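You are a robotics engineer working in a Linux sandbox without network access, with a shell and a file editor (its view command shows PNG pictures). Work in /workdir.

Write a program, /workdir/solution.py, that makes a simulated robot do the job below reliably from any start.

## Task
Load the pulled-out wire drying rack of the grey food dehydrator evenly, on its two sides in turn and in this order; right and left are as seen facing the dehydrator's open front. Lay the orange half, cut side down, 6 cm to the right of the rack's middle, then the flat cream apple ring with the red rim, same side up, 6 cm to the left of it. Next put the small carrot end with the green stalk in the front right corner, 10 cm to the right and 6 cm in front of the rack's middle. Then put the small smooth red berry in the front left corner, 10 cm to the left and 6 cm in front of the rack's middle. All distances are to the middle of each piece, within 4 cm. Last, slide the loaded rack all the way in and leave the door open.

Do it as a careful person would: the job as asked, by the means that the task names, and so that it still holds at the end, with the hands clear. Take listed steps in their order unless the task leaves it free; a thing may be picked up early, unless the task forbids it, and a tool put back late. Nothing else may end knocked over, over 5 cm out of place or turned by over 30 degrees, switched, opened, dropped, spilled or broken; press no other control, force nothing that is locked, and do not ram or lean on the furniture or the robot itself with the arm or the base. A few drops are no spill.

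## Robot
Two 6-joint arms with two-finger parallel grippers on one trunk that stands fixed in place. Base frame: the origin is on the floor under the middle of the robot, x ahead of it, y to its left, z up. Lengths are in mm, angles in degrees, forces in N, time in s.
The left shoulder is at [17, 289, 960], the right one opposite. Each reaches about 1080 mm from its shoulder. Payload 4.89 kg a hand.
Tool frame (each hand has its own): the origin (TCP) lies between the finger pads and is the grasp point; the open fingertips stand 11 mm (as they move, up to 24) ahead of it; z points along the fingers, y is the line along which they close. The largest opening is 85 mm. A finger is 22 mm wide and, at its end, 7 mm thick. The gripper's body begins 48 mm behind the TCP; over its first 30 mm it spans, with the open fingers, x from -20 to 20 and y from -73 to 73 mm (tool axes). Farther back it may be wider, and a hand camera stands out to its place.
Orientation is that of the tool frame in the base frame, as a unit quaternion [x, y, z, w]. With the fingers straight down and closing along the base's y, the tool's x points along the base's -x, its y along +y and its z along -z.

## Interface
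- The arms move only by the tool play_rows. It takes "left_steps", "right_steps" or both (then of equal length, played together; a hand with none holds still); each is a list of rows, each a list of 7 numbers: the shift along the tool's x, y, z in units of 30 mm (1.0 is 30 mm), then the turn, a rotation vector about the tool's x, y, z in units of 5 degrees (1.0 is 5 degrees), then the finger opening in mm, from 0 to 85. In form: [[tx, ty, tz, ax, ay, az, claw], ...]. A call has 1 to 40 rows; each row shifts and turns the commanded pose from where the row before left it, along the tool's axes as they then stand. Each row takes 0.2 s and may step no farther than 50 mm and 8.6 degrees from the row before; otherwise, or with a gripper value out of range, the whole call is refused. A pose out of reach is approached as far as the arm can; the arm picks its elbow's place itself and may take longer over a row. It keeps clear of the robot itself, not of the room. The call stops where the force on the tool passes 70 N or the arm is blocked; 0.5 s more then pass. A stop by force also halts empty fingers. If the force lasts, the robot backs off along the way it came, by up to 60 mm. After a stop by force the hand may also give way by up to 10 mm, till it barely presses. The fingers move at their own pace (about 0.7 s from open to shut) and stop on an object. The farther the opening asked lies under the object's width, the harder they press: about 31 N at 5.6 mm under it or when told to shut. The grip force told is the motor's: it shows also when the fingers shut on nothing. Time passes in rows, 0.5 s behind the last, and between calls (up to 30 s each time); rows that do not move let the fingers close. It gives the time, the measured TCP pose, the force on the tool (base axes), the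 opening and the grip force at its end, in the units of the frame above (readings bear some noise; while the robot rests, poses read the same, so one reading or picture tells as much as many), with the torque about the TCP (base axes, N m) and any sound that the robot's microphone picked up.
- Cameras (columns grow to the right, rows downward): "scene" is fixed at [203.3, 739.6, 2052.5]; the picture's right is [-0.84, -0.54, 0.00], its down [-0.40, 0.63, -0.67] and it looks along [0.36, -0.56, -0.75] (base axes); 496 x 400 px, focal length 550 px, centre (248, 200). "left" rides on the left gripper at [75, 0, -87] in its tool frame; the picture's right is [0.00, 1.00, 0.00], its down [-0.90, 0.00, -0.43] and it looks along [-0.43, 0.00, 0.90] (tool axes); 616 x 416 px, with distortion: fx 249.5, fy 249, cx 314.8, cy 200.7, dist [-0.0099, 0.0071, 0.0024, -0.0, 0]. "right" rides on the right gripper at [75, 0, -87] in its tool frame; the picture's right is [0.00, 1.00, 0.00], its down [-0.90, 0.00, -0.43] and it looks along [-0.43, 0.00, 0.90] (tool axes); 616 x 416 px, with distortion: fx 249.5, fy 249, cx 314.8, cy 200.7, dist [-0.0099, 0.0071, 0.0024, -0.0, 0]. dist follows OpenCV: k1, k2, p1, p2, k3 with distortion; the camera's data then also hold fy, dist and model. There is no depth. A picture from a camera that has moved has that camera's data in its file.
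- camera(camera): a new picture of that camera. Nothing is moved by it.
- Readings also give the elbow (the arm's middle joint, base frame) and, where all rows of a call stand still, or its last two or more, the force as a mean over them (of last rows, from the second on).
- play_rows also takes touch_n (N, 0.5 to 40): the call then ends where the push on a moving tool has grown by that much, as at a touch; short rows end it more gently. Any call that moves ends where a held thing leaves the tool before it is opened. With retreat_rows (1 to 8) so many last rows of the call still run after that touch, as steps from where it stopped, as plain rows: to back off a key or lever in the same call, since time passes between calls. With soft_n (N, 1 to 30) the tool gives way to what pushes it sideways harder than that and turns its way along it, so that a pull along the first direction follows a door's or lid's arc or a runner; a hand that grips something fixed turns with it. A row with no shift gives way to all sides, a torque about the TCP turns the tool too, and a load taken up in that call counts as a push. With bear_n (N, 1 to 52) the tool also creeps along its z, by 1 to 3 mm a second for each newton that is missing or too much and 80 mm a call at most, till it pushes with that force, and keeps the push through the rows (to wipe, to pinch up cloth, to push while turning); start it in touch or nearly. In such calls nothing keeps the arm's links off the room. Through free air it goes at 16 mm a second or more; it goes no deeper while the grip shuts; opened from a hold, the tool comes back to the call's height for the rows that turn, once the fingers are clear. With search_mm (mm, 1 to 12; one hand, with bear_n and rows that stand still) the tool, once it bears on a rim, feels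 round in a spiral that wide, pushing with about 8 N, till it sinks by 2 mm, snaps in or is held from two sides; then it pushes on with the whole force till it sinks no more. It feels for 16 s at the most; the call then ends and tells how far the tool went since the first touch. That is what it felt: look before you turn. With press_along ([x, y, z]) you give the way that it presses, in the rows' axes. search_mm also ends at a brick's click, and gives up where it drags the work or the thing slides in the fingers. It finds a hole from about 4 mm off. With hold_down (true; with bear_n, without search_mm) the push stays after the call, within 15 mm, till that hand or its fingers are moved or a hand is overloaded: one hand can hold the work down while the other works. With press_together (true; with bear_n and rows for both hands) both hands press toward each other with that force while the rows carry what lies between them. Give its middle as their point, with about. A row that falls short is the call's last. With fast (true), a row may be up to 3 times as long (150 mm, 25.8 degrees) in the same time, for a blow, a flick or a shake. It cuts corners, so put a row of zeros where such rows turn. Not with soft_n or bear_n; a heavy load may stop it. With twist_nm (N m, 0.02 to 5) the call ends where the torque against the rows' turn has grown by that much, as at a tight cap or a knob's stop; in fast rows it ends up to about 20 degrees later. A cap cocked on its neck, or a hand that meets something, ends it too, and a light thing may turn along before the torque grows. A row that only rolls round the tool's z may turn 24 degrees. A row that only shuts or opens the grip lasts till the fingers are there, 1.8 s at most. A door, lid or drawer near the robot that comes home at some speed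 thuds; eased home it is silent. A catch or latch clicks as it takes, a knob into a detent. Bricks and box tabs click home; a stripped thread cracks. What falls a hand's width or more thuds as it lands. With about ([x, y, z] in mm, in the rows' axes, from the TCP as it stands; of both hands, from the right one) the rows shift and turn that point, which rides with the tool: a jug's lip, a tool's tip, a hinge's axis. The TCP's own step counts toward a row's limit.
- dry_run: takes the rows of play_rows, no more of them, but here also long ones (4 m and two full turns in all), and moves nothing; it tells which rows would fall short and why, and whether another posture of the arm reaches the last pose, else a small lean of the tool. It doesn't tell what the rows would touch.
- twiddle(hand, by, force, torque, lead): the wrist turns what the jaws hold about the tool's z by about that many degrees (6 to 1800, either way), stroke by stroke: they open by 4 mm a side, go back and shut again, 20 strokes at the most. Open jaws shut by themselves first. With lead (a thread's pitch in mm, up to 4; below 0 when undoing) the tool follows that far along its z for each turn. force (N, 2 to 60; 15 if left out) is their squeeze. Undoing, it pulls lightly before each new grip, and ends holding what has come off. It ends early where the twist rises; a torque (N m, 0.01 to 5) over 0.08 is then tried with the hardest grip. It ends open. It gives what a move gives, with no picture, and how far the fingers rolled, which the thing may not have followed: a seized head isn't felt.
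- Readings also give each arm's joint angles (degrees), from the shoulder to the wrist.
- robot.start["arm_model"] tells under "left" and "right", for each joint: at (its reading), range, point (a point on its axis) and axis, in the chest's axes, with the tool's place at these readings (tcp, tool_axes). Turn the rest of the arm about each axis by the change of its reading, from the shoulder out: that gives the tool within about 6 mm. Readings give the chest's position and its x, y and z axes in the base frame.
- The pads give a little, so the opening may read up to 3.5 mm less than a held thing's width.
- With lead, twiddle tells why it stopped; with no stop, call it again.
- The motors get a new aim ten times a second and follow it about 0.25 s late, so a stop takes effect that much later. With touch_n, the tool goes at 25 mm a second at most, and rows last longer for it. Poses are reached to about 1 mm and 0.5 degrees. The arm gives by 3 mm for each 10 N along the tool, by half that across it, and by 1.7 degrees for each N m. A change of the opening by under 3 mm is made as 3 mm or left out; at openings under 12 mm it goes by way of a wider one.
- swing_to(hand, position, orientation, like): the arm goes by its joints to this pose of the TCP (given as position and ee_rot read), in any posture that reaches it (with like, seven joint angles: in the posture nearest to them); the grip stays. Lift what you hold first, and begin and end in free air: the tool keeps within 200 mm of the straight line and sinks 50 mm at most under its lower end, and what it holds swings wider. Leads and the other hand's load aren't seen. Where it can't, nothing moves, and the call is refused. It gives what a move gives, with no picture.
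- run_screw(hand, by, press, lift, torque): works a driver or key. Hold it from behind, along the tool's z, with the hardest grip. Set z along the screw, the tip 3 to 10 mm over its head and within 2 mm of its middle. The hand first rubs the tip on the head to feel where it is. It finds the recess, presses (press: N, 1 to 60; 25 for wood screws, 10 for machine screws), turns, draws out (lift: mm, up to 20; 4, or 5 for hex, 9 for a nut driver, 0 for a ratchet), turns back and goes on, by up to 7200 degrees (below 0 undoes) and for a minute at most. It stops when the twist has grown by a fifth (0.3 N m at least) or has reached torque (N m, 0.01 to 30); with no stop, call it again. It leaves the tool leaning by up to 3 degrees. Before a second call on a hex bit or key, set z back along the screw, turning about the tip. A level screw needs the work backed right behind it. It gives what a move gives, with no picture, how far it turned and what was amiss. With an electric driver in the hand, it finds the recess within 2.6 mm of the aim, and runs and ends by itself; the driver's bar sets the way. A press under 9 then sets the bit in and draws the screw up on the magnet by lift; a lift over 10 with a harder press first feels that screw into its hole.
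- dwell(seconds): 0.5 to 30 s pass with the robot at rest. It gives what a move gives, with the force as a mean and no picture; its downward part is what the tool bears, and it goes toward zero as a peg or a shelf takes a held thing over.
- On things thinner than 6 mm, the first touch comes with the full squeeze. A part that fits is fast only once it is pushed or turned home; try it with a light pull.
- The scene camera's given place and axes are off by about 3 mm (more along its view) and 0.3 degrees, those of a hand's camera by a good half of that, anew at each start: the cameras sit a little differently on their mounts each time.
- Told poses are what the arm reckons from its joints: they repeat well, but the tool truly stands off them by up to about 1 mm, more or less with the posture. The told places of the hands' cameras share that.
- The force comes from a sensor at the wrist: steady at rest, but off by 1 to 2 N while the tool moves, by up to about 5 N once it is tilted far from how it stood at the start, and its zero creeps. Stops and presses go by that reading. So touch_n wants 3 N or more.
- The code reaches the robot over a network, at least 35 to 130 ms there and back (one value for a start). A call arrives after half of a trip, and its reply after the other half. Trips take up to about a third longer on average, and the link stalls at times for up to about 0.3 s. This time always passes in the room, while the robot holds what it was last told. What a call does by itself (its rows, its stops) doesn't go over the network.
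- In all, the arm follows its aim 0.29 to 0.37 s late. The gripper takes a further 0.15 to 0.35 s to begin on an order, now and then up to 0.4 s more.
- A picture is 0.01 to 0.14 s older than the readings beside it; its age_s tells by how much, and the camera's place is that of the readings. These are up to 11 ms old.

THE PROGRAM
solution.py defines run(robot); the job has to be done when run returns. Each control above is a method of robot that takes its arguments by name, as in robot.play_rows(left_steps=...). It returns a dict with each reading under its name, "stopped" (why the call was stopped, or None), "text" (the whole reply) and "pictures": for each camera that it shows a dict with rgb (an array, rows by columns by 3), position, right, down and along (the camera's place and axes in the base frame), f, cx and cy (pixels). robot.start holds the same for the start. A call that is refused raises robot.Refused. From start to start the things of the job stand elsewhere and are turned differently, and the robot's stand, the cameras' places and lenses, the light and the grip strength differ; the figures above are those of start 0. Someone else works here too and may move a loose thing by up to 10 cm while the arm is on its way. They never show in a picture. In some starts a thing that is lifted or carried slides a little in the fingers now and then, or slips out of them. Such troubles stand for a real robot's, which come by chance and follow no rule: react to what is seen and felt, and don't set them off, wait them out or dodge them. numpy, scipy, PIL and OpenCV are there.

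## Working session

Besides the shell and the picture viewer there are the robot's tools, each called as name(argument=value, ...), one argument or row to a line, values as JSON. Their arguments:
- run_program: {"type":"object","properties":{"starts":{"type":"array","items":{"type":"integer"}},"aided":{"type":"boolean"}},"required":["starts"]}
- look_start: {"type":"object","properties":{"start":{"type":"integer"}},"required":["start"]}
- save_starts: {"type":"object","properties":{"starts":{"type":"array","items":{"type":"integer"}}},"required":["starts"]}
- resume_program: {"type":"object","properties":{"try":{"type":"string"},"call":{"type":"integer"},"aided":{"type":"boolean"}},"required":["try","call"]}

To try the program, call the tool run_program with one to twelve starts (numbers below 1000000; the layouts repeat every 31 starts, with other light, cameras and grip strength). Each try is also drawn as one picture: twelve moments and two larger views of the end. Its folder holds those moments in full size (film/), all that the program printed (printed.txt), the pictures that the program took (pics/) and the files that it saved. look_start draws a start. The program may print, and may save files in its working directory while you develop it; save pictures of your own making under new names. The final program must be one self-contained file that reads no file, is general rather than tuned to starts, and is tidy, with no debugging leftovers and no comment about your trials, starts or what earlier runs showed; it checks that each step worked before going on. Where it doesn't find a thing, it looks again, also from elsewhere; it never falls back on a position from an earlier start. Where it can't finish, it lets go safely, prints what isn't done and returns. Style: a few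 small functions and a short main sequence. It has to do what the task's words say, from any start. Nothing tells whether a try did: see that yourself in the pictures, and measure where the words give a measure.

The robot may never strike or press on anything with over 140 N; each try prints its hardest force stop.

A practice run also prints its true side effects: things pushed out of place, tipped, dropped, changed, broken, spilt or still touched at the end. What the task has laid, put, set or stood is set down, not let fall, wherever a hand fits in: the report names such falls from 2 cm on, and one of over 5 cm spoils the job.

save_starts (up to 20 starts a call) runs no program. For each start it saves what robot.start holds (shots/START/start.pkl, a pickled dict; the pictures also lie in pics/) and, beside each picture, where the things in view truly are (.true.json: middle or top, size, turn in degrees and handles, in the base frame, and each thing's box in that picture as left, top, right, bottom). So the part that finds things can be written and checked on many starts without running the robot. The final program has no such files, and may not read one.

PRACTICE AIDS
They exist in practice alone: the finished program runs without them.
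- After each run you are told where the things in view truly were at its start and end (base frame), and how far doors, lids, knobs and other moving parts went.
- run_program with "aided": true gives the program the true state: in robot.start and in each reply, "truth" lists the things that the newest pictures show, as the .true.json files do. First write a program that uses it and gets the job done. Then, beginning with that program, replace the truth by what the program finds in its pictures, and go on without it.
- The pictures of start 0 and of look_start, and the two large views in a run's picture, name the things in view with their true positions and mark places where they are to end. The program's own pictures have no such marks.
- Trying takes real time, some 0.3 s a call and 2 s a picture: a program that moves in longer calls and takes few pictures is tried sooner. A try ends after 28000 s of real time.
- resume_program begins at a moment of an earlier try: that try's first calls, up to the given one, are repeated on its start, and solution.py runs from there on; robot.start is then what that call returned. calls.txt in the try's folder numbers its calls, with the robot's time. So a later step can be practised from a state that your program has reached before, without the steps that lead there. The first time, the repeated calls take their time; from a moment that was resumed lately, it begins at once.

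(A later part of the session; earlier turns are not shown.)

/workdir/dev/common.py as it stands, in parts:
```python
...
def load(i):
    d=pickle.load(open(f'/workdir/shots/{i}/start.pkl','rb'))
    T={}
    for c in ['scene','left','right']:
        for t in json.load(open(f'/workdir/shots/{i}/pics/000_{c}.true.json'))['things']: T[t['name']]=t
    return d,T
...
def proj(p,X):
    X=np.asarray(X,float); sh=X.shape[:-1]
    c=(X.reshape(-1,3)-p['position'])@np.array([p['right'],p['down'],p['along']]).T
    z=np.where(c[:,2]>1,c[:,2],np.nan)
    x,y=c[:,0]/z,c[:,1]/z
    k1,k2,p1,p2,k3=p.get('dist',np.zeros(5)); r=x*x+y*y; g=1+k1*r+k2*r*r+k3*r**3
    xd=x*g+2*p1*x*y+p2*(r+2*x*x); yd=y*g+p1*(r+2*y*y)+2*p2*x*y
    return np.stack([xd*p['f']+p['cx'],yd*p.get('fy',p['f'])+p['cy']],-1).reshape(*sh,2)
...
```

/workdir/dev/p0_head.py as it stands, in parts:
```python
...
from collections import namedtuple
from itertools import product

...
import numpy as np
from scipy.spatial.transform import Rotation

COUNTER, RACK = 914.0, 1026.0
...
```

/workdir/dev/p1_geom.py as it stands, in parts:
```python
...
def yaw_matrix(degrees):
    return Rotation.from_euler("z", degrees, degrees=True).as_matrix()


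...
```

View /workdir/tmp/a.png

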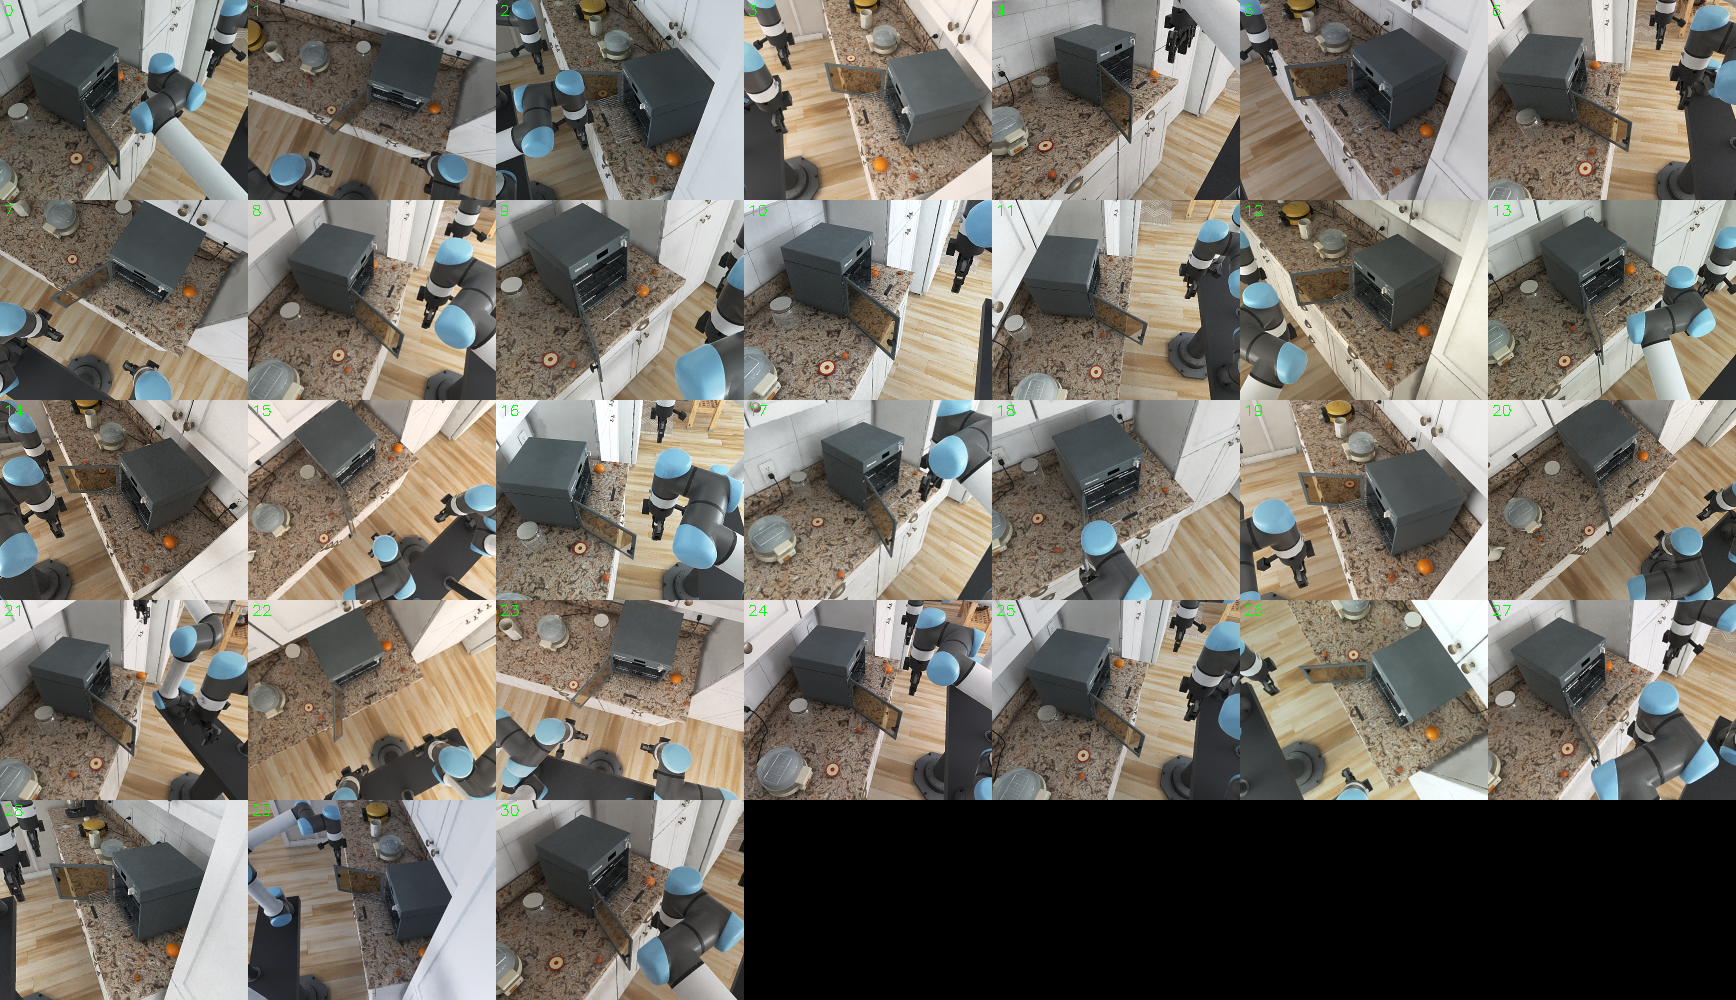

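View /workdir/tmp/b.png

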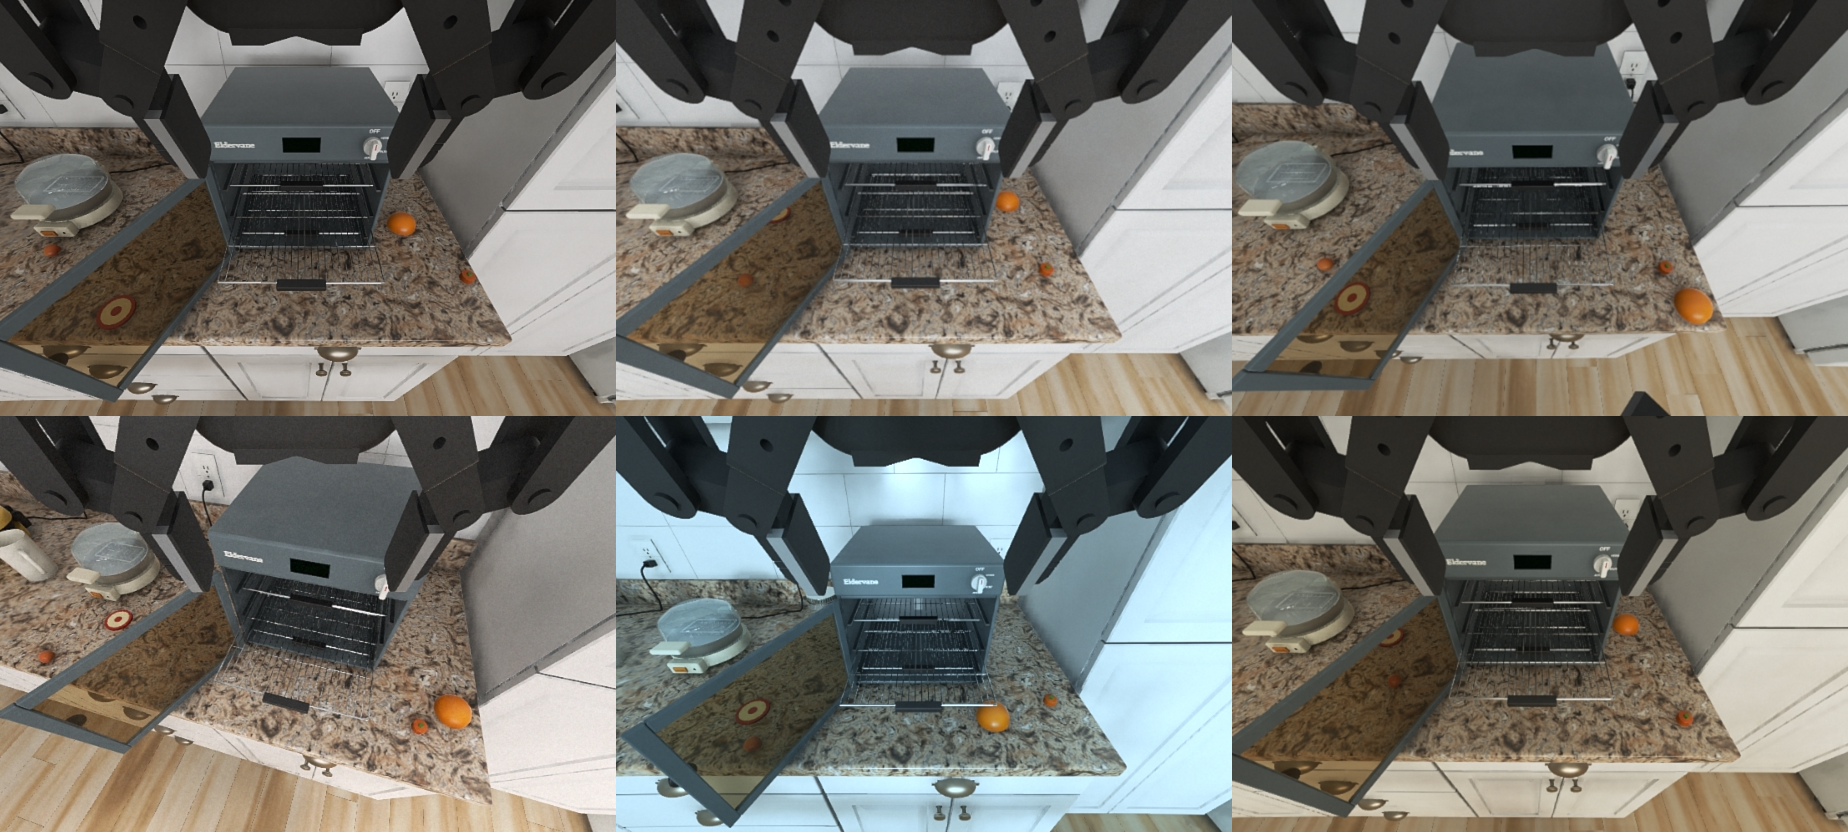

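```bash
cd /workdir/dev; cat > rect.py <<'E'
import pickle,glob,numpy as np,cv2
from common import proj
Q=[pickle.load(open(f,'rb')) for f in sorted(glob.glob('../runs/02[57]*/p001.pkl')+glob.glob('../runs/019*/p001.pkl'))]
def tobase(X,s):
    a=np.radians(s[2]); R=np.array([[np.cos(a),-np.sin(a),0],[np.sin(a),np.cos(a),0],[0,0,1]]); return X@R.T+[s[0],s[1],0]
def avg(X):
    out=[]
    for q in Q:
        m=np.nan_to_num(proj(q['pic'],tobase(X,q['site'])),nan=-1).astype(np.float32)
        out.append(cv2.remap(q['pic']['rgb'],m[...,0],m[...,1],cv2.INTER_LINEAR))
    return np.median(out,axis=0).astype(np.uint8)[...,::-1].copy()
def grid(im,us,vs,step=50):
    for u in range(-1000,1300,step):
        if us.min()<=u<=us.max(): i=int(np.argmin(abs(us-u))); cv2.line(im,(0,i),(8,i),(0,255,0)); cv2.putText(im,str(u),(10,i+4),0,.4,(0,255,0))
    for v in range(-1000,1300,step):
        if vs.min()<=v<=vs.max(): j=int(np.argmin(abs(vs-v))); cv2.line(im,(j,0),(j,8),(0,255,0)); cv2.putText(im,str(v),(j-10,20),0,.4,(0,255,0))
    return im
s=.5; ys=np.arange(200,-200,-s)
zs=np.arange(1260,1100,-s); Z,Y=np.meshgrid(zs,ys,indexing='ij'); A=avg(np.stack([Z*0+52,Y,Z],-1))
xs=np.arange(-60,-130,-s); X,Y=np.meshgrid(xs,ys,indexing='ij'); B=avg(np.stack([X,Y,X*0+1034],-1))
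xc=np.arange(-110,-180,-s); X,Y=np.meshgrid(xc,ys-220,indexing='ij'); C=avg(np.stack([X,Y,X*0+914],-1))
xt=np.arange(400,200,-s); X,Y=np.meshgrid(xt,ys,indexing='ij'); D=avg(np.stack([X,Y,X*0+1229],-1))
def edges(prof,ax,n=4):
    g=np.gradient(np.log(prof+10.)); k=[i for i in range(1,len(g)-1) if abs(g[i])>=abs(g[i-1]) and abs(g[i])>abs(g[i+1])]; k=sorted(sorted(k,key=lambda i:-abs(g[i]))[:n]); return [(float(ax[i]),round(float(g[i]),2)) for i in k]
r=lambda im:im[...,2].astype(float)
print('front z',edges(r(A)[:,370:430].mean(1),zs)); print('display y',edges(r(A)[120:140].mean(0),ys,8))
print('handle x',edges(r(B)[:,340:460].mean(1),xs)); print('handle y',edges(r(B)[60:85].mean(0),ys))
print('counter x',edges(r(C)[:,100:600].mean(1),xc)); print('counter y',edges(r(C)[10:50].mean(0),ys-220))
print('top x',edges(r(D)[:,250:550].mean(1),xt)); print('top y',edges(r(D)[120:250].mean(0),ys))
cv2.imwrite('../tmp/a.png',np.vstack([grid(D,xt,ys),grid(A,zs,ys),grid(B,xs,ys,20),grid(C,xc,ys-220,20)]))
E
python rect.py
```

```text
front z [(1205.5, -0.32), (1184.0, 0.35), (1163.0, -0.07), (1116.5, 0.12)]
display y [(194.0, -0.08), (137.0, 0.16), (28.5, -0.42), (-28.5, 0.38), (-97.0, 0.08), (-99.0, 0.08), (-126.5, -0.1), (-135.5, -0.08)]
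handle x [(-92.0, -0.12), (-104.0, 0.03), (-105.5, 0.02), (-110.0, 0.11)]
handle y [(143.5, 0.03), (138.0, 0.06), (38.5, -0.12), (-40.0, 0.13)]
counter x [(-144.0, 0.02), (-153.5, 0.01), (-156.0, 0.02), (-168.5, -0.01)]
counter y [(-166.0, -0.03), (-180.0, 0.03), (-181.5, 0.03), (-384.0, 0.05)]
top x [(399.0, -0.01), (393.5, -0.01), (382.0, 0.01), (380.5, 0.01)]
top y [(154.0, -0.06), (150.0, -0.01), (-153.0, 0.05), (-155.5, 0.07)]
```

View /workdir/tmp/a.png

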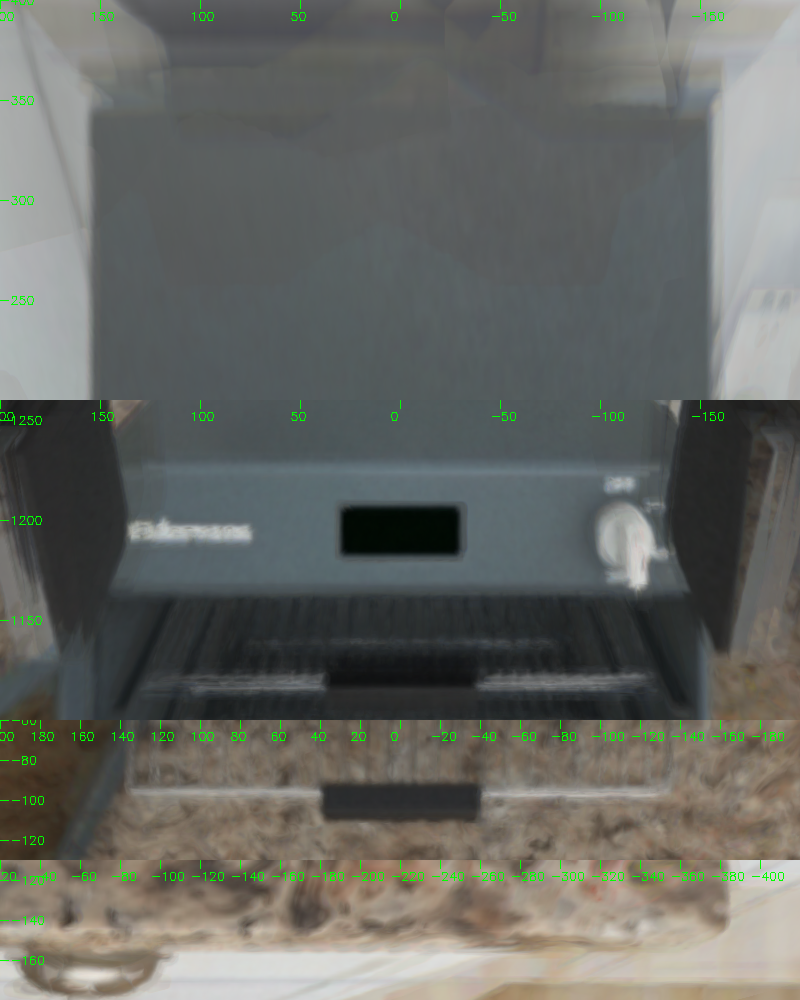

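save_starts(
  starts=[31,32,33,34,35,36,37,38,39,40,41,42,43,44,45,46,47,48,49,52],
)

```text
shots/31: start.pkl, pics/000_scene.true.json, pics/000_right.true.json, pics/000_left.true.json
shots/32: start.pkl, pics/000_scene.true.json, pics/000_right.true.json, pics/000_left.true.json
shots/33: start.pkl, pics/000_scene.true.json, pics/000_right.true.json, pics/000_left.true.json
shots/34: start.pkl, pics/000_scene.true.json, pics/000_right.true.json, pics/000_left.true.json
shots/35: start.pkl, pics/000_scene.true.json, pics/000_right.true.json, pics/000_left.true.json
shots/36: start.pkl, pics/000_scene.true.json, pics/000_right.true.json, pics/000_left.true.json
shots/37: start.pkl, pics/000_scene.true.json, pics/000_right.true.json, pics/000_left.true.json
shots/38: start.pkl, pics/000_scene.true.json, pics/000_right.true.json, pics/000_left.true.json
shots/39: start.pkl, pics/000_scene.true.json, pics/000_right.true.json, pics/000_left.true.json
shots/40: start.pkl, pics/000_scene.true.json, pics/000_right.true.json, pics/000_left.true.json
shots/41: start.pkl, pics/000_scene.true.json, pics/000_right.true.json, pics/000_left.true.json
shots/42: start.pkl, pics/000_scene.true.json, pics/000_right.true.json, pics/000_left.true.json
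shots/43: start.pkl, pics/000_scene.true.json, pics/000_right.true.json, pics/000_left.true.json
shots/44: start.pkl, pics/000_scene.true.json, pics/000_right.true.json, pics/000_left.true.json
shots/45: start.pkl, pics/000_scene.true.json, pics/000_right.true.json, pics/000_left.true.json
shots/46: start.pkl, pics/000_scene.true.json, pics/000_right.true.json, pics/000_left.true.json
shots/47: start.pkl, pics/000_scene.true.json, pics/000_right.true.json, pics/000_left.true.json
shots/48: start.pkl, pics/000_scene.true.json, pics/000_right.true.json, pics/000_left.true.json
shots/49: start.pkl, pics/000_scene.true.json, pics/000_right.true.json, pics/000_left.true.json
shots/52: start.pkl, pics/000_scene.true.json, pics/000_right.true.json, pics/000_left.true.json
```

```bash
cd /workdir/dev; cat > p4a_site.py <<'E'
# ---------------------------------------------------------------- seeing

def lens(picture):
    """The camera's matrix and distortion."""
    matrix = [[picture["f"], 0, picture["cx"]], [0, picture.get("fy", picture["f"]), picture["cy"]], [0, 0, 1]]
    return np.array(matrix, float), np.array(picture.get("dist", np.zeros(5)), float)


def camera_axes(picture):
    return np.array([picture["right"], picture["down"], picture["along"]], float)


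def project(picture, points):
    """Columns and rows at which points of the base frame appear; NaN for those behind the camera."""
    matrix, (k1, k2, p1, p2, k3) = lens(picture)
    x, y, z = np.moveaxis((points - picture["position"]) @ camera_axes(picture).T, -1, 0)
    z = np.where(z > 0.3 * np.hypot(x, y), z, np.nan)
    x, y = x / z, y / z
    r2 = x * x + y * y
    gain = 1 + r2 * (k1 + r2 * (k2 + r2 * k3)) + 2 * (p1 * y + p2 * x)
    return np.stack([x * gain + p2 * r2, y * gain + p1 * r2], axis=-1) * matrix.diagonal()[:2] + matrix[:2, 2]


def sample(image, pixels):
    """Values of a one-channel image at these columns and rows; NaN outside it."""
    return map_coordinates(image, np.moveaxis(np.nan_to_num(pixels, nan=-1)[..., ::-1], -1, 0), order=1, cval=np.nan)


def log_colours(picture, blur):
    return np.log(cv2.GaussianBlur(picture["rgb"].astype(np.float32), (0, 0), blur) + 12)


def edges(*lines):
    """Points along lines given as (one end, other end, direction of the lighter side), with those directions."""
    return np.array([(point, lighter) for a, b, lighter in lines for point in np.linspace(a, b, 10)[1:-1]], float)


CORNERS = np.array(list(product((52, 360), (-156, 156), (COUNTER, 1229))))
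CASING = edges(*[(a, b, np.sign(a + b - CORNERS[0] - CORNERS[-1])) for a, b in combinations(CORNERS, 2) if sum(a != b) == 1])
FRONT = edges(
    ((52, -29, 1206), (52, 29, 1206), (0, 0, 1)), ((52, -29, 1183.5), (52, 29, 1183.5), (0, 0, -1)),        # display
    ((52, 29, 1184), (52, 29, 1206), (0, 1, 0)), ((52, -29, 1184), (52, -29, 1206), (0, -1, 0)),
    ((-92, -39, 1034), (-92, 39, 1034), (1, 0, 0)), ((-103, -39, 1022), (-103, 39, 1022), (-1, 0, 0)),      # handle
    ((-92, 39, 1034), (-103, 39, 1026), (0, 1, 0)), ((-92, -39, 1034), (-103, -39, 1026), (0, -1, 0)),
    ((150, 155, 1229), (340, 155, 1229), (0, 1, 0)), ((150, -155, 1229), (340, -155, 1229), (0, -1, 0)))    # top


def contrasts(pictures, outline, sites, reach):
    """For each site of the work frame, how much darker and colder the pictures are inside an outline than outside it."""
    sides = outline[:, 0] + np.array([reach, -reach])[:, None, None] * outline[:, 1]
    points = sides @ yaw_matrix(sites[:, 2:]).transpose(0, 2, 1)[:, None] + (sites * [1, 1, 0])[:, None, None]
    total = 0
    for picture in pictures:
        shade = sample(log_colours(picture, 0.5 + reach / 8) @ [1.6, 0, -0.6], project(picture, points))
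        total += np.nan_to_num(shade[:, 0] - shade[:, 1]).clip(-0.6, 0.6).mean(axis=1)
    return total


def fit_site(pictures, outline, sites, reaches):
    """The best of these sites, refined in ever smaller steps, with its contrast."""
    around = np.array(list(product(range(-3, 4), repeat=3))) * [1, 1, 0.3]
    for reach in reaches:
        scores = np.concatenate([contrasts(pictures, outline, part, reach) for part in np.array_split(sites, len(sites) // 4000 + 1)])
        best = sites[scores.argmax()]
        sites = best + around * reach / 3
    return best, scores.max()


def sites_facing_robot():
    """Sites all round the robot's front at which the dehydrator is turned toward it."""
    bearing, distance, turn = np.array(list(product(np.arange(-80, 80.1, 1.25), range(600, 1301, 20), range(-40, 41, 10)))).T
    middle = distance[:, None] * yaw_matrix(bearing[:, None])[:, :2, 0]
    return np.c_[middle - CORNERS[:, 0].mean() * yaw_matrix((bearing + turn)[:, None])[:, :2, 0], bearing + turn]
E
sed -i 's/from itertools import product/from itertools import combinations, product/; s/^from scipy.spatial.transform import Rotation/from scipy.ndimage import map_coordinates\nfrom scipy.spatial.transform import Rotation/' p0_head.py
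cat > t_site.py <<'E'
import numpy as np,sys,time,os
np.set_printoptions(suppress=True,precision=1,linewidth=200)
exec(''.join(open(f'/workdir/dev/{n}.py').read() for n in ['p0_head','p1_geom','p2_cell','p4a_site']))
from common import load as ld
S=sites_facing_robot(); print(len(S))
for i in sorted(map(int,os.listdir('../shots')))[int(sys.argv[1])::2]:
    d,T=ld(i); r=ld(i%31)[1]['dehydrator middle rack']; true=np.array([*r['top'][:2],r['yaw']+90])
    t=time.time(); s,sc=fit_site([d['pictures']['scene']],CASING,S,(16,12,6,3,3))
    a=contrasts([d['pictures']['scene']],CASING,S,16); far=np.linalg.norm((S-true)[:,:2],axis=1)>120
    print(i,s-true,'%.3f'%sc,'coarse %.3f other %.3f'%(a[~far].max(),a[far].max()),'%.1fs'%(time.time()-t))
E
export OMP_NUM_THREADS=1 OPENBLAS_NUM_THREADS=1; python t_site.py 0 > ../tmp/r1.txt & python t_site.py 1 > ../tmp/r2.txt; wait; paste ../tmp/r1.txt ../tmp/r2.txt
```

```text
41796	41796
0 [-2.2 12.3 -2.8] 0.123 coarse 0.240 other 0.200 3.0s	1 [13.6 17.8 -2.2] 0.162 coarse 0.279 other 0.187 3.0s
2 [ 87.3  96.3 -49.1] 0.230 coarse 0.289 other 0.307 2.6s	3 [-2.1  1.8 -1.5] 0.126 coarse 0.264 other 0.201 2.5s
4 [-5.  14.5 -3.2] 0.142 coarse 0.287 other 0.268 2.5s	5 [-1.4 -0.8 -2. ] 0.141 coarse 0.249 other 0.242 2.5s
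6 [ 2.5 -4.7 -1.1] 0.144 coarse 0.261 other 0.225 2.6s	7 [ 4.   4.1 -1.3] 0.182 coarse 0.276 other 0.182 2.6s
8 [10.7  2.4 -0.4] 0.135 coarse 0.268 other 0.222 2.5s	9 [  6.7 -16.7   7.3] 0.106 coarse 0.225 other 0.191 3.0s
10 [ 9.7  9.  -0.2] 0.150 coarse 0.292 other 0.262 2.6s	11 [ 0.6 10.3  0. ] 0.134 coarse 0.293 other 0.211 2.7s
12 [-12.6 -11.6  -1.3] 0.124 coarse 0.250 other 0.247 2.3s	13 [ 7.7 41.  -6.9] 0.121 coarse 0.227 other 0.197 2.4s
14 [-4.4 -3.5 -0. ] 0.140 coarse 0.257 other 0.247 2.5s	15 [ 22.2 -13.2   0.6] 0.166 coarse 0.247 other 0.166 2.5s
16 [-10.  21.  -3.] 0.129 coarse 0.257 other 0.201 2.5s	17 [ 2.9 10.1 -2.5] 0.139 coarse 0.283 other 0.242 2.6s
18 [-0.3 22.1 -3.8] 0.119 coarse 0.222 other 0.171 2.9s	19 [ 7.3 -5.9  0.2] 0.114 coarse 0.254 other 0.249 2.8s
20 [19.3  2.8 -0.1] 0.134 coarse 0.221 other 0.172 3.1s	21 [-10.6  -8.7   3.2] 0.148 coarse 0.276 other 0.229 2.7s
22 [-36.1   6.9  -2.2] 0.098 coarse 0.237 other 0.170 2.8s	23 [14.1 -1.  -0.1] 0.140 coarse 0.246 other 0.166 2.5s
24 [-1.5 -8.1  4. ] 0.143 coarse 0.272 other 0.222 2.8s	25 [ 9.5 15.8 -5.3] 0.107 coarse 0.267 other 0.236 2.7s
26 [-0.3  8.  -1.3] 0.177 coarse 0.268 other 0.193 2.7s	27 [ 2.  10.   0.9] 0.129 coarse 0.248 other 0.200 2.8s
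28 [101.1 109.4 -47.3] 0.243 coarse 0.296 other 0.311 2.8s	29 [-22.6  65.6 -16.5] 0.106 coarse 0.284 other 0.266 2.7s
30 [ 7.2 16.4 -1.7] 0.127 coarse 0.259 other 0.209 2.6s	31 [ 7.2 21.8 -1.6] 0.131 coarse 0.258 other 0.225 2.6s
32 [17.6 10.1 -1.9] 0.160 coarse 0.277 other 0.192 2.4s	33 [ 18.8  86.6 -41.8] 0.224 coarse 0.291 other 0.279 2.5s
34 [ 7.5  6.9 -2.2] 0.137 coarse 0.252 other 0.187 2.2s	35 [  2.5 -15.7  -1. ] 0.127 coarse 0.257 other 0.229 2.5s
36 [ 0.9 10.6 -1.2] 0.136 coarse 0.241 other 0.218 2.6s	37 [-25.9 -71.6  21.2] 0.121 coarse 0.265 other 0.240 2.8s
38 [ -3.4 -14.1   2.7] 0.137 coarse 0.234 other 0.171 2.7s	39 [ 4.7  9.  -1.6] 0.117 coarse 0.270 other 0.252 2.7s
40 [-6.2 53.1 -7.6] 0.119 coarse 0.258 other 0.216 2.9s	41 [-10.8   6.5   2.4] 0.130 coarse 0.281 other 0.246 2.9s
42 [-8.7  8.1 -1.3] 0.137 coarse 0.280 other 0.231 2.4s	43 [ 12.9 -13.4   1.8] 0.138 coarse 0.263 other 0.168 2.4s
44 [ 5.6 -8.2  1.6] 0.170 coarse 0.278 other 0.164 2.6s	45 [ 3.9 -9.2  0.9] 0.138 coarse 0.256 other 0.222 2.7s
46 [-1.9 31.  -3.8] 0.129 coarse 0.243 other 0.213 2.4s	47 [-19.5 -46.6  14.2] 0.135 coarse 0.243 other 0.219 2.5s
48 [ 4.   1.1 -0.7] 0.126 coarse 0.244 other 0.226 2.6s	49 [ 7.3 15.1 -1.2] 0.133 coarse 0.279 other 0.226 2.6s
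52 [28.7  7.1 -4.8] 0.142 coarse 0.291 other 0.261 2.6s	
```

```bash
cd /workdir/dev; cat > t_sl.py <<'E'
import numpy as np,sys,time,os
np.set_printoptions(suppress=True,precision=2,linewidth=200)
exec(''.join(open(f'/workdir/dev/{n}.py').read() for n in ['p0_head','p1_geom','p2_cell','p4a_site']))
from common import load as ld
ims=[];rows=[]
for i in sorted(map(int,os.listdir('../shots'))):
    d,T=ld(i); r=ld(i%31)[1]['dehydrator middle rack']; s=np.array([*r['top'][:2],r['yaw']+90]); p=d['pictures']['scene']
    L=log_colours(p,2); lo=L.min(-1); white=np.median(L[lo>np.percentile(lo,85)],axis=0); L=L-white
    b=L.mean(-1); w=L[...,0]-L[...,2]
    def reg(x,y,z):
        P=np.array(list(product(x,y,z)),float)@yaw_matrix(s[2]).T+[s[0],s[1],0]; uv=project(p,P); return [np.nanmedian(sample(b,uv)),np.nanmedian(sample(w,uv))]
    cam=(p['position']-[s[0],s[1],0])@yaw_matrix(s[2])
    rows.append([*np.exp(white)-12,*reg(range(70,300,20),range(-140,141,20),[1229]),*reg(range(70,300,20),[156*np.sign(cam[1])],range(940,1200,20)),*reg(range(-140,40,10),range(-380,500,20),[914])])
    m=((-0.4-b)/0.3).clip(0,1)*((0.12-w)/0.12).clip(0,1)
    im=cv2.resize((m*255).astype(np.uint8),(198,160),interpolation=cv2.INTER_AREA); cv2.putText(im,str(i),(3,15),0,.5,128); ims.append(im)
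rows=np.array(rows); print('white | top b w | side b w | granite b w'); print(np.nanpercentile(rows,[0,10,50,90,100],axis=0))
while len(ims)%9: ims.append(ims[0]*0)
cv2.imwrite('../tmp/a.png',np.vstack([np.hstack(ims[k:k+9]) for k in range(0,len(ims),9)]))
E
python t_sl.py
```

```text
white | top b w | side b w | granite b w
[[181.45 170.8  163.48  -1.2   -0.18  -1.47  -0.12  -0.91   0.13]
 [197.71 196.2  194.46  -1.11  -0.14  -1.37  -0.11  -0.78   0.17]
 [216.82 216.   211.97  -0.95  -0.1   -1.26  -0.04  -0.63   0.22]
 [236.52 231.06 228.48  -0.8   -0.07  -0.94   0.03  -0.49   0.25]
 [254.24 249.91 248.26  -0.72  -0.04  -0.78   0.07  -0.4    0.29]]
```

View /workdir/tmp/a.png

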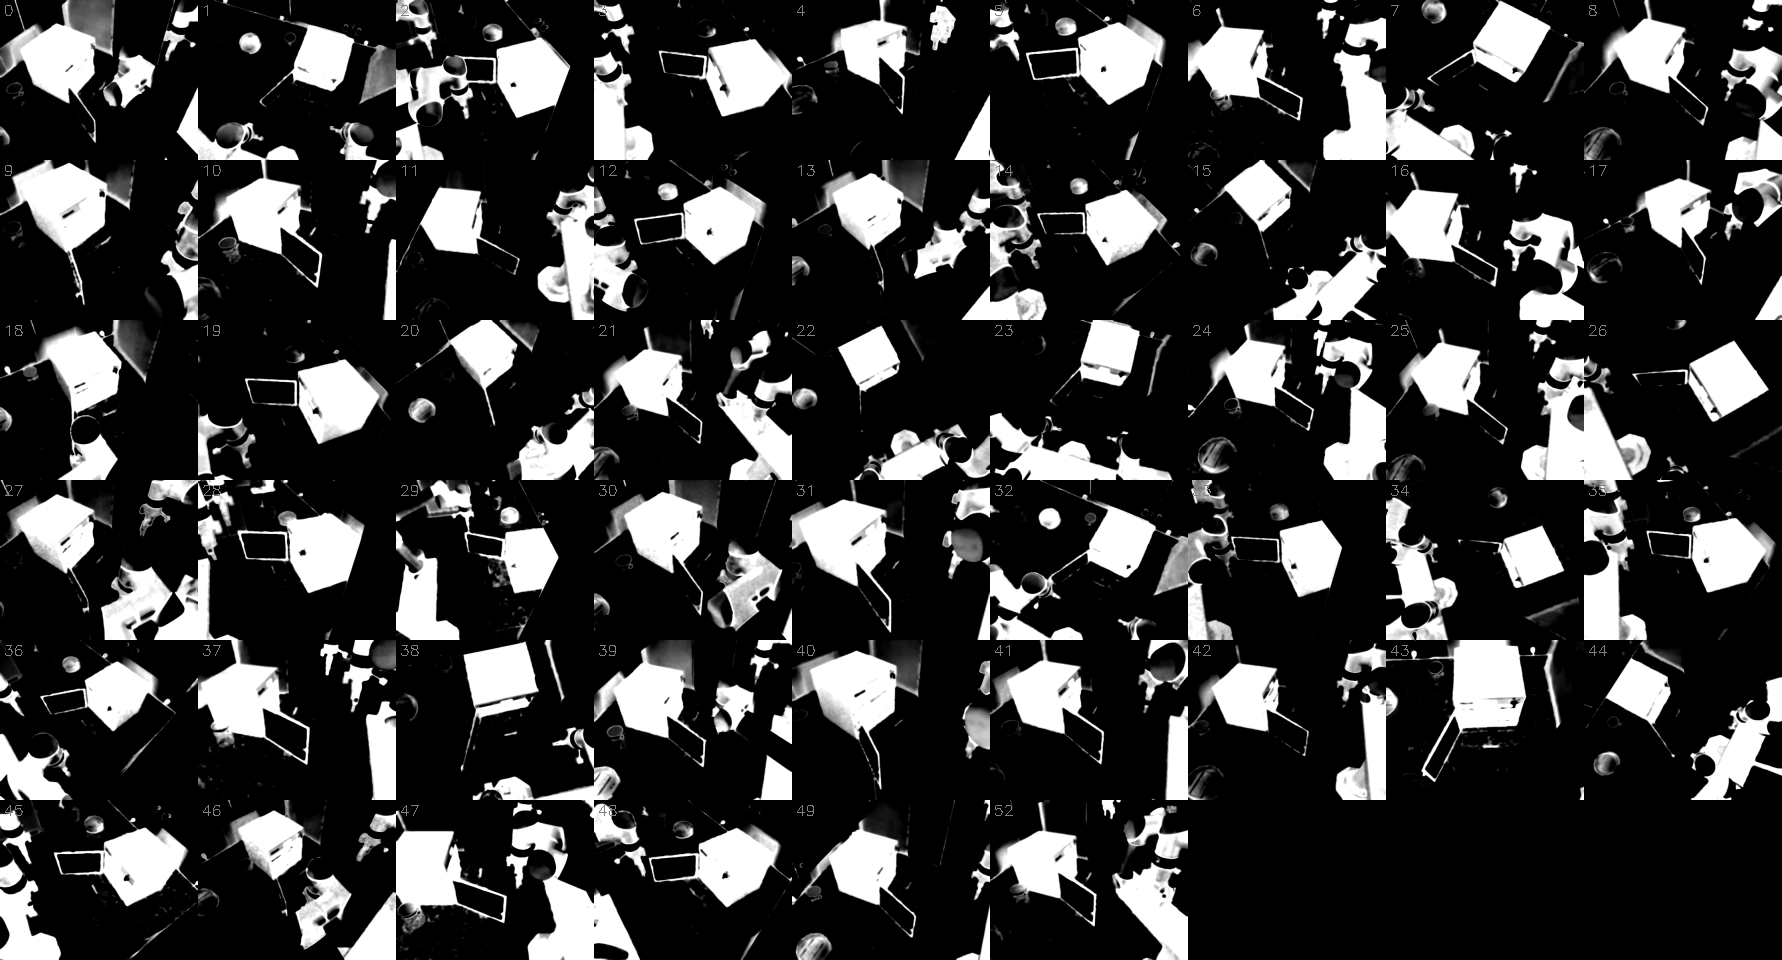

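```bash
cd /workdir/dev; python - <<'E'
s=open('p4a_site.py').read()
i=s.index('def log_colours'); j=s.index('def edges')
s=s[:i]+'''def log_colours(picture, blur):
    """Log of red, green and blue, less that of the white cabinets."""
    colours = np.log(cv2.GaussianBlur(picture["rgb"].astype(np.float32), (0, 0), blur) + 12)
    least = colours.min(axis=-1)
    return colours - np.median(colours[least >= np.percentile(least, 90)], axis=0)


def slate(picture, blur):
    """1 where the picture is dark and not brown, as the dehydrator is, else 0."""
    colours = log_colours(picture, blur)
    return ((-0.5 - colours.mean(axis=-1)) / 0.3).clip(0, 1) * ((0.14 - colours[..., 0] + colours[..., 2]) / 0.12).clip(0, 1)


def darkness(picture, blur):
    return -log_colours(picture, blur)[..., 0]


'''+s[j:]
i=s.index('def contrasts'); j=s.index('def sites_facing')
s=s[:i]+'''def contrasts(picture, shade, outline, sites, reach):
    """For each site of the work frame, how much greater the shade is just inside an outline than just outside it."""
    sides = outline[:, 0] + np.array([-reach, reach])[:, None, None] * outline[:, 1]
    points = sides @ yaw_matrix(sites[:, 2:]).transpose(0, 2, 1)[:, None] + (sites * [1, 1, 0])[:, None, None]
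    values = sample(shade, project(picture, points))
    return np.nan_to_num(values[:, 0] - values[:, 1]).clip(-1, 1).mean(axis=1)


def fit_site(picture, shading, outline, sites, reaches):
    """The best of these sites, refined in ever smaller steps, with its contrast."""
    around = np.array(list(product(range(-4, 5), repeat=3))) * [1, 1, 0.3]
    for reach in reaches:
        shade = shading(picture, 0.6 + reach / 10)
        parts = np.array_split(sites, len(sites) // 4000 + 1)
        scores = np.concatenate([contrasts(picture, shade, outline, part, reach) for part in parts])
        best = sites[scores.argmax()]
        sites = best + around * reach / 3
    return best, scores.max()


'''+s[j:]
open('p4a_site.py','w').write(s)
E
cat > t_cal.py <<'E'
import numpy as np,sys,time,os
np.set_printoptions(suppress=True,precision=1,linewidth=200)
exec(''.join(open(f'/workdir/dev/{n}.py').read() for n in ['p0_head','p1_geom','p2_cell','p4a_site']))
from common import load as ld
from scipy.optimize import minimize
D=[]
for i in sorted(map(int,os.listdir('../shots'))):
    d,T=ld(i); r=ld(i%31)[1]['dehydrator middle rack']; p=d['pictures']['scene']; D.append((p,slate(p,1),np.array([[*r['top'][:2],r['yaw']+90]])))
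def casing(v):
    C=np.array(list(product(v[:2],v[2:4],v[4:6]))); return edges(*[(a, b, np.sign(a + b - C[0] - C[-1])) for a, b in combinations(C, 2) if sum(a != b) == 1])
v=np.array([52,360,-156,156,914,1229.])
for it in range(2):
    for k in range(6):
        ds=np.arange(-24,25,2); sc=[np.mean([contrasts(p,sh,casing(v+np.eye(6)[k]*d),s,4)[0] for p,sh,s in D]) for d in ds]; v[k]+=ds[np.argmax(sc)]
    print(v,max(sc))
# door: rectify on its plane
h=np.array([50,158.]); u=np.array([np.cos(np.radians(155)),np.sin(np.radians(155))])
a=np.arange(-30,360,.5); z=np.arange(1200,890,-.5); Z,A=np.meshgrid(z,a,indexing='ij'); X=np.stack([h[0]+A*u[0],h[1]+A*u[1],Z],-1); acc=[]
for p,sh,s in D:
    cam=(p['position']-s[0]*[1,1,0])@yaw_matrix(s[0,2]); 
    if abs((cam[:2]-h)@[u[1],-u[0]])>350: acc.append(sample(sh,project(p,X@yaw_matrix(s[0,2]).T+s[0]*[1,1,0])))
m=np.nanmean(acc,axis=0); print(len(acc)); pz=m[:,300:600].mean(1); pa=m[150:450].mean(0)
print('z',z[np.flatnonzero(np.diff(pz>.5))],'a',a[np.flatnonzero(np.diff(pa>.5))],pz.max(),pa[500:].max())
E
python t_cal.py
```

```text
[  60.  358. -156.  158.  920. 1229.] 0.2839823
[  58.  358. -156.  160.  924. 1227.] 0.28929272
27
z [1164.5 1144.   939.   921. ] a [ 21.5 302.  316. ] 0.8534569 0.83063936
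```

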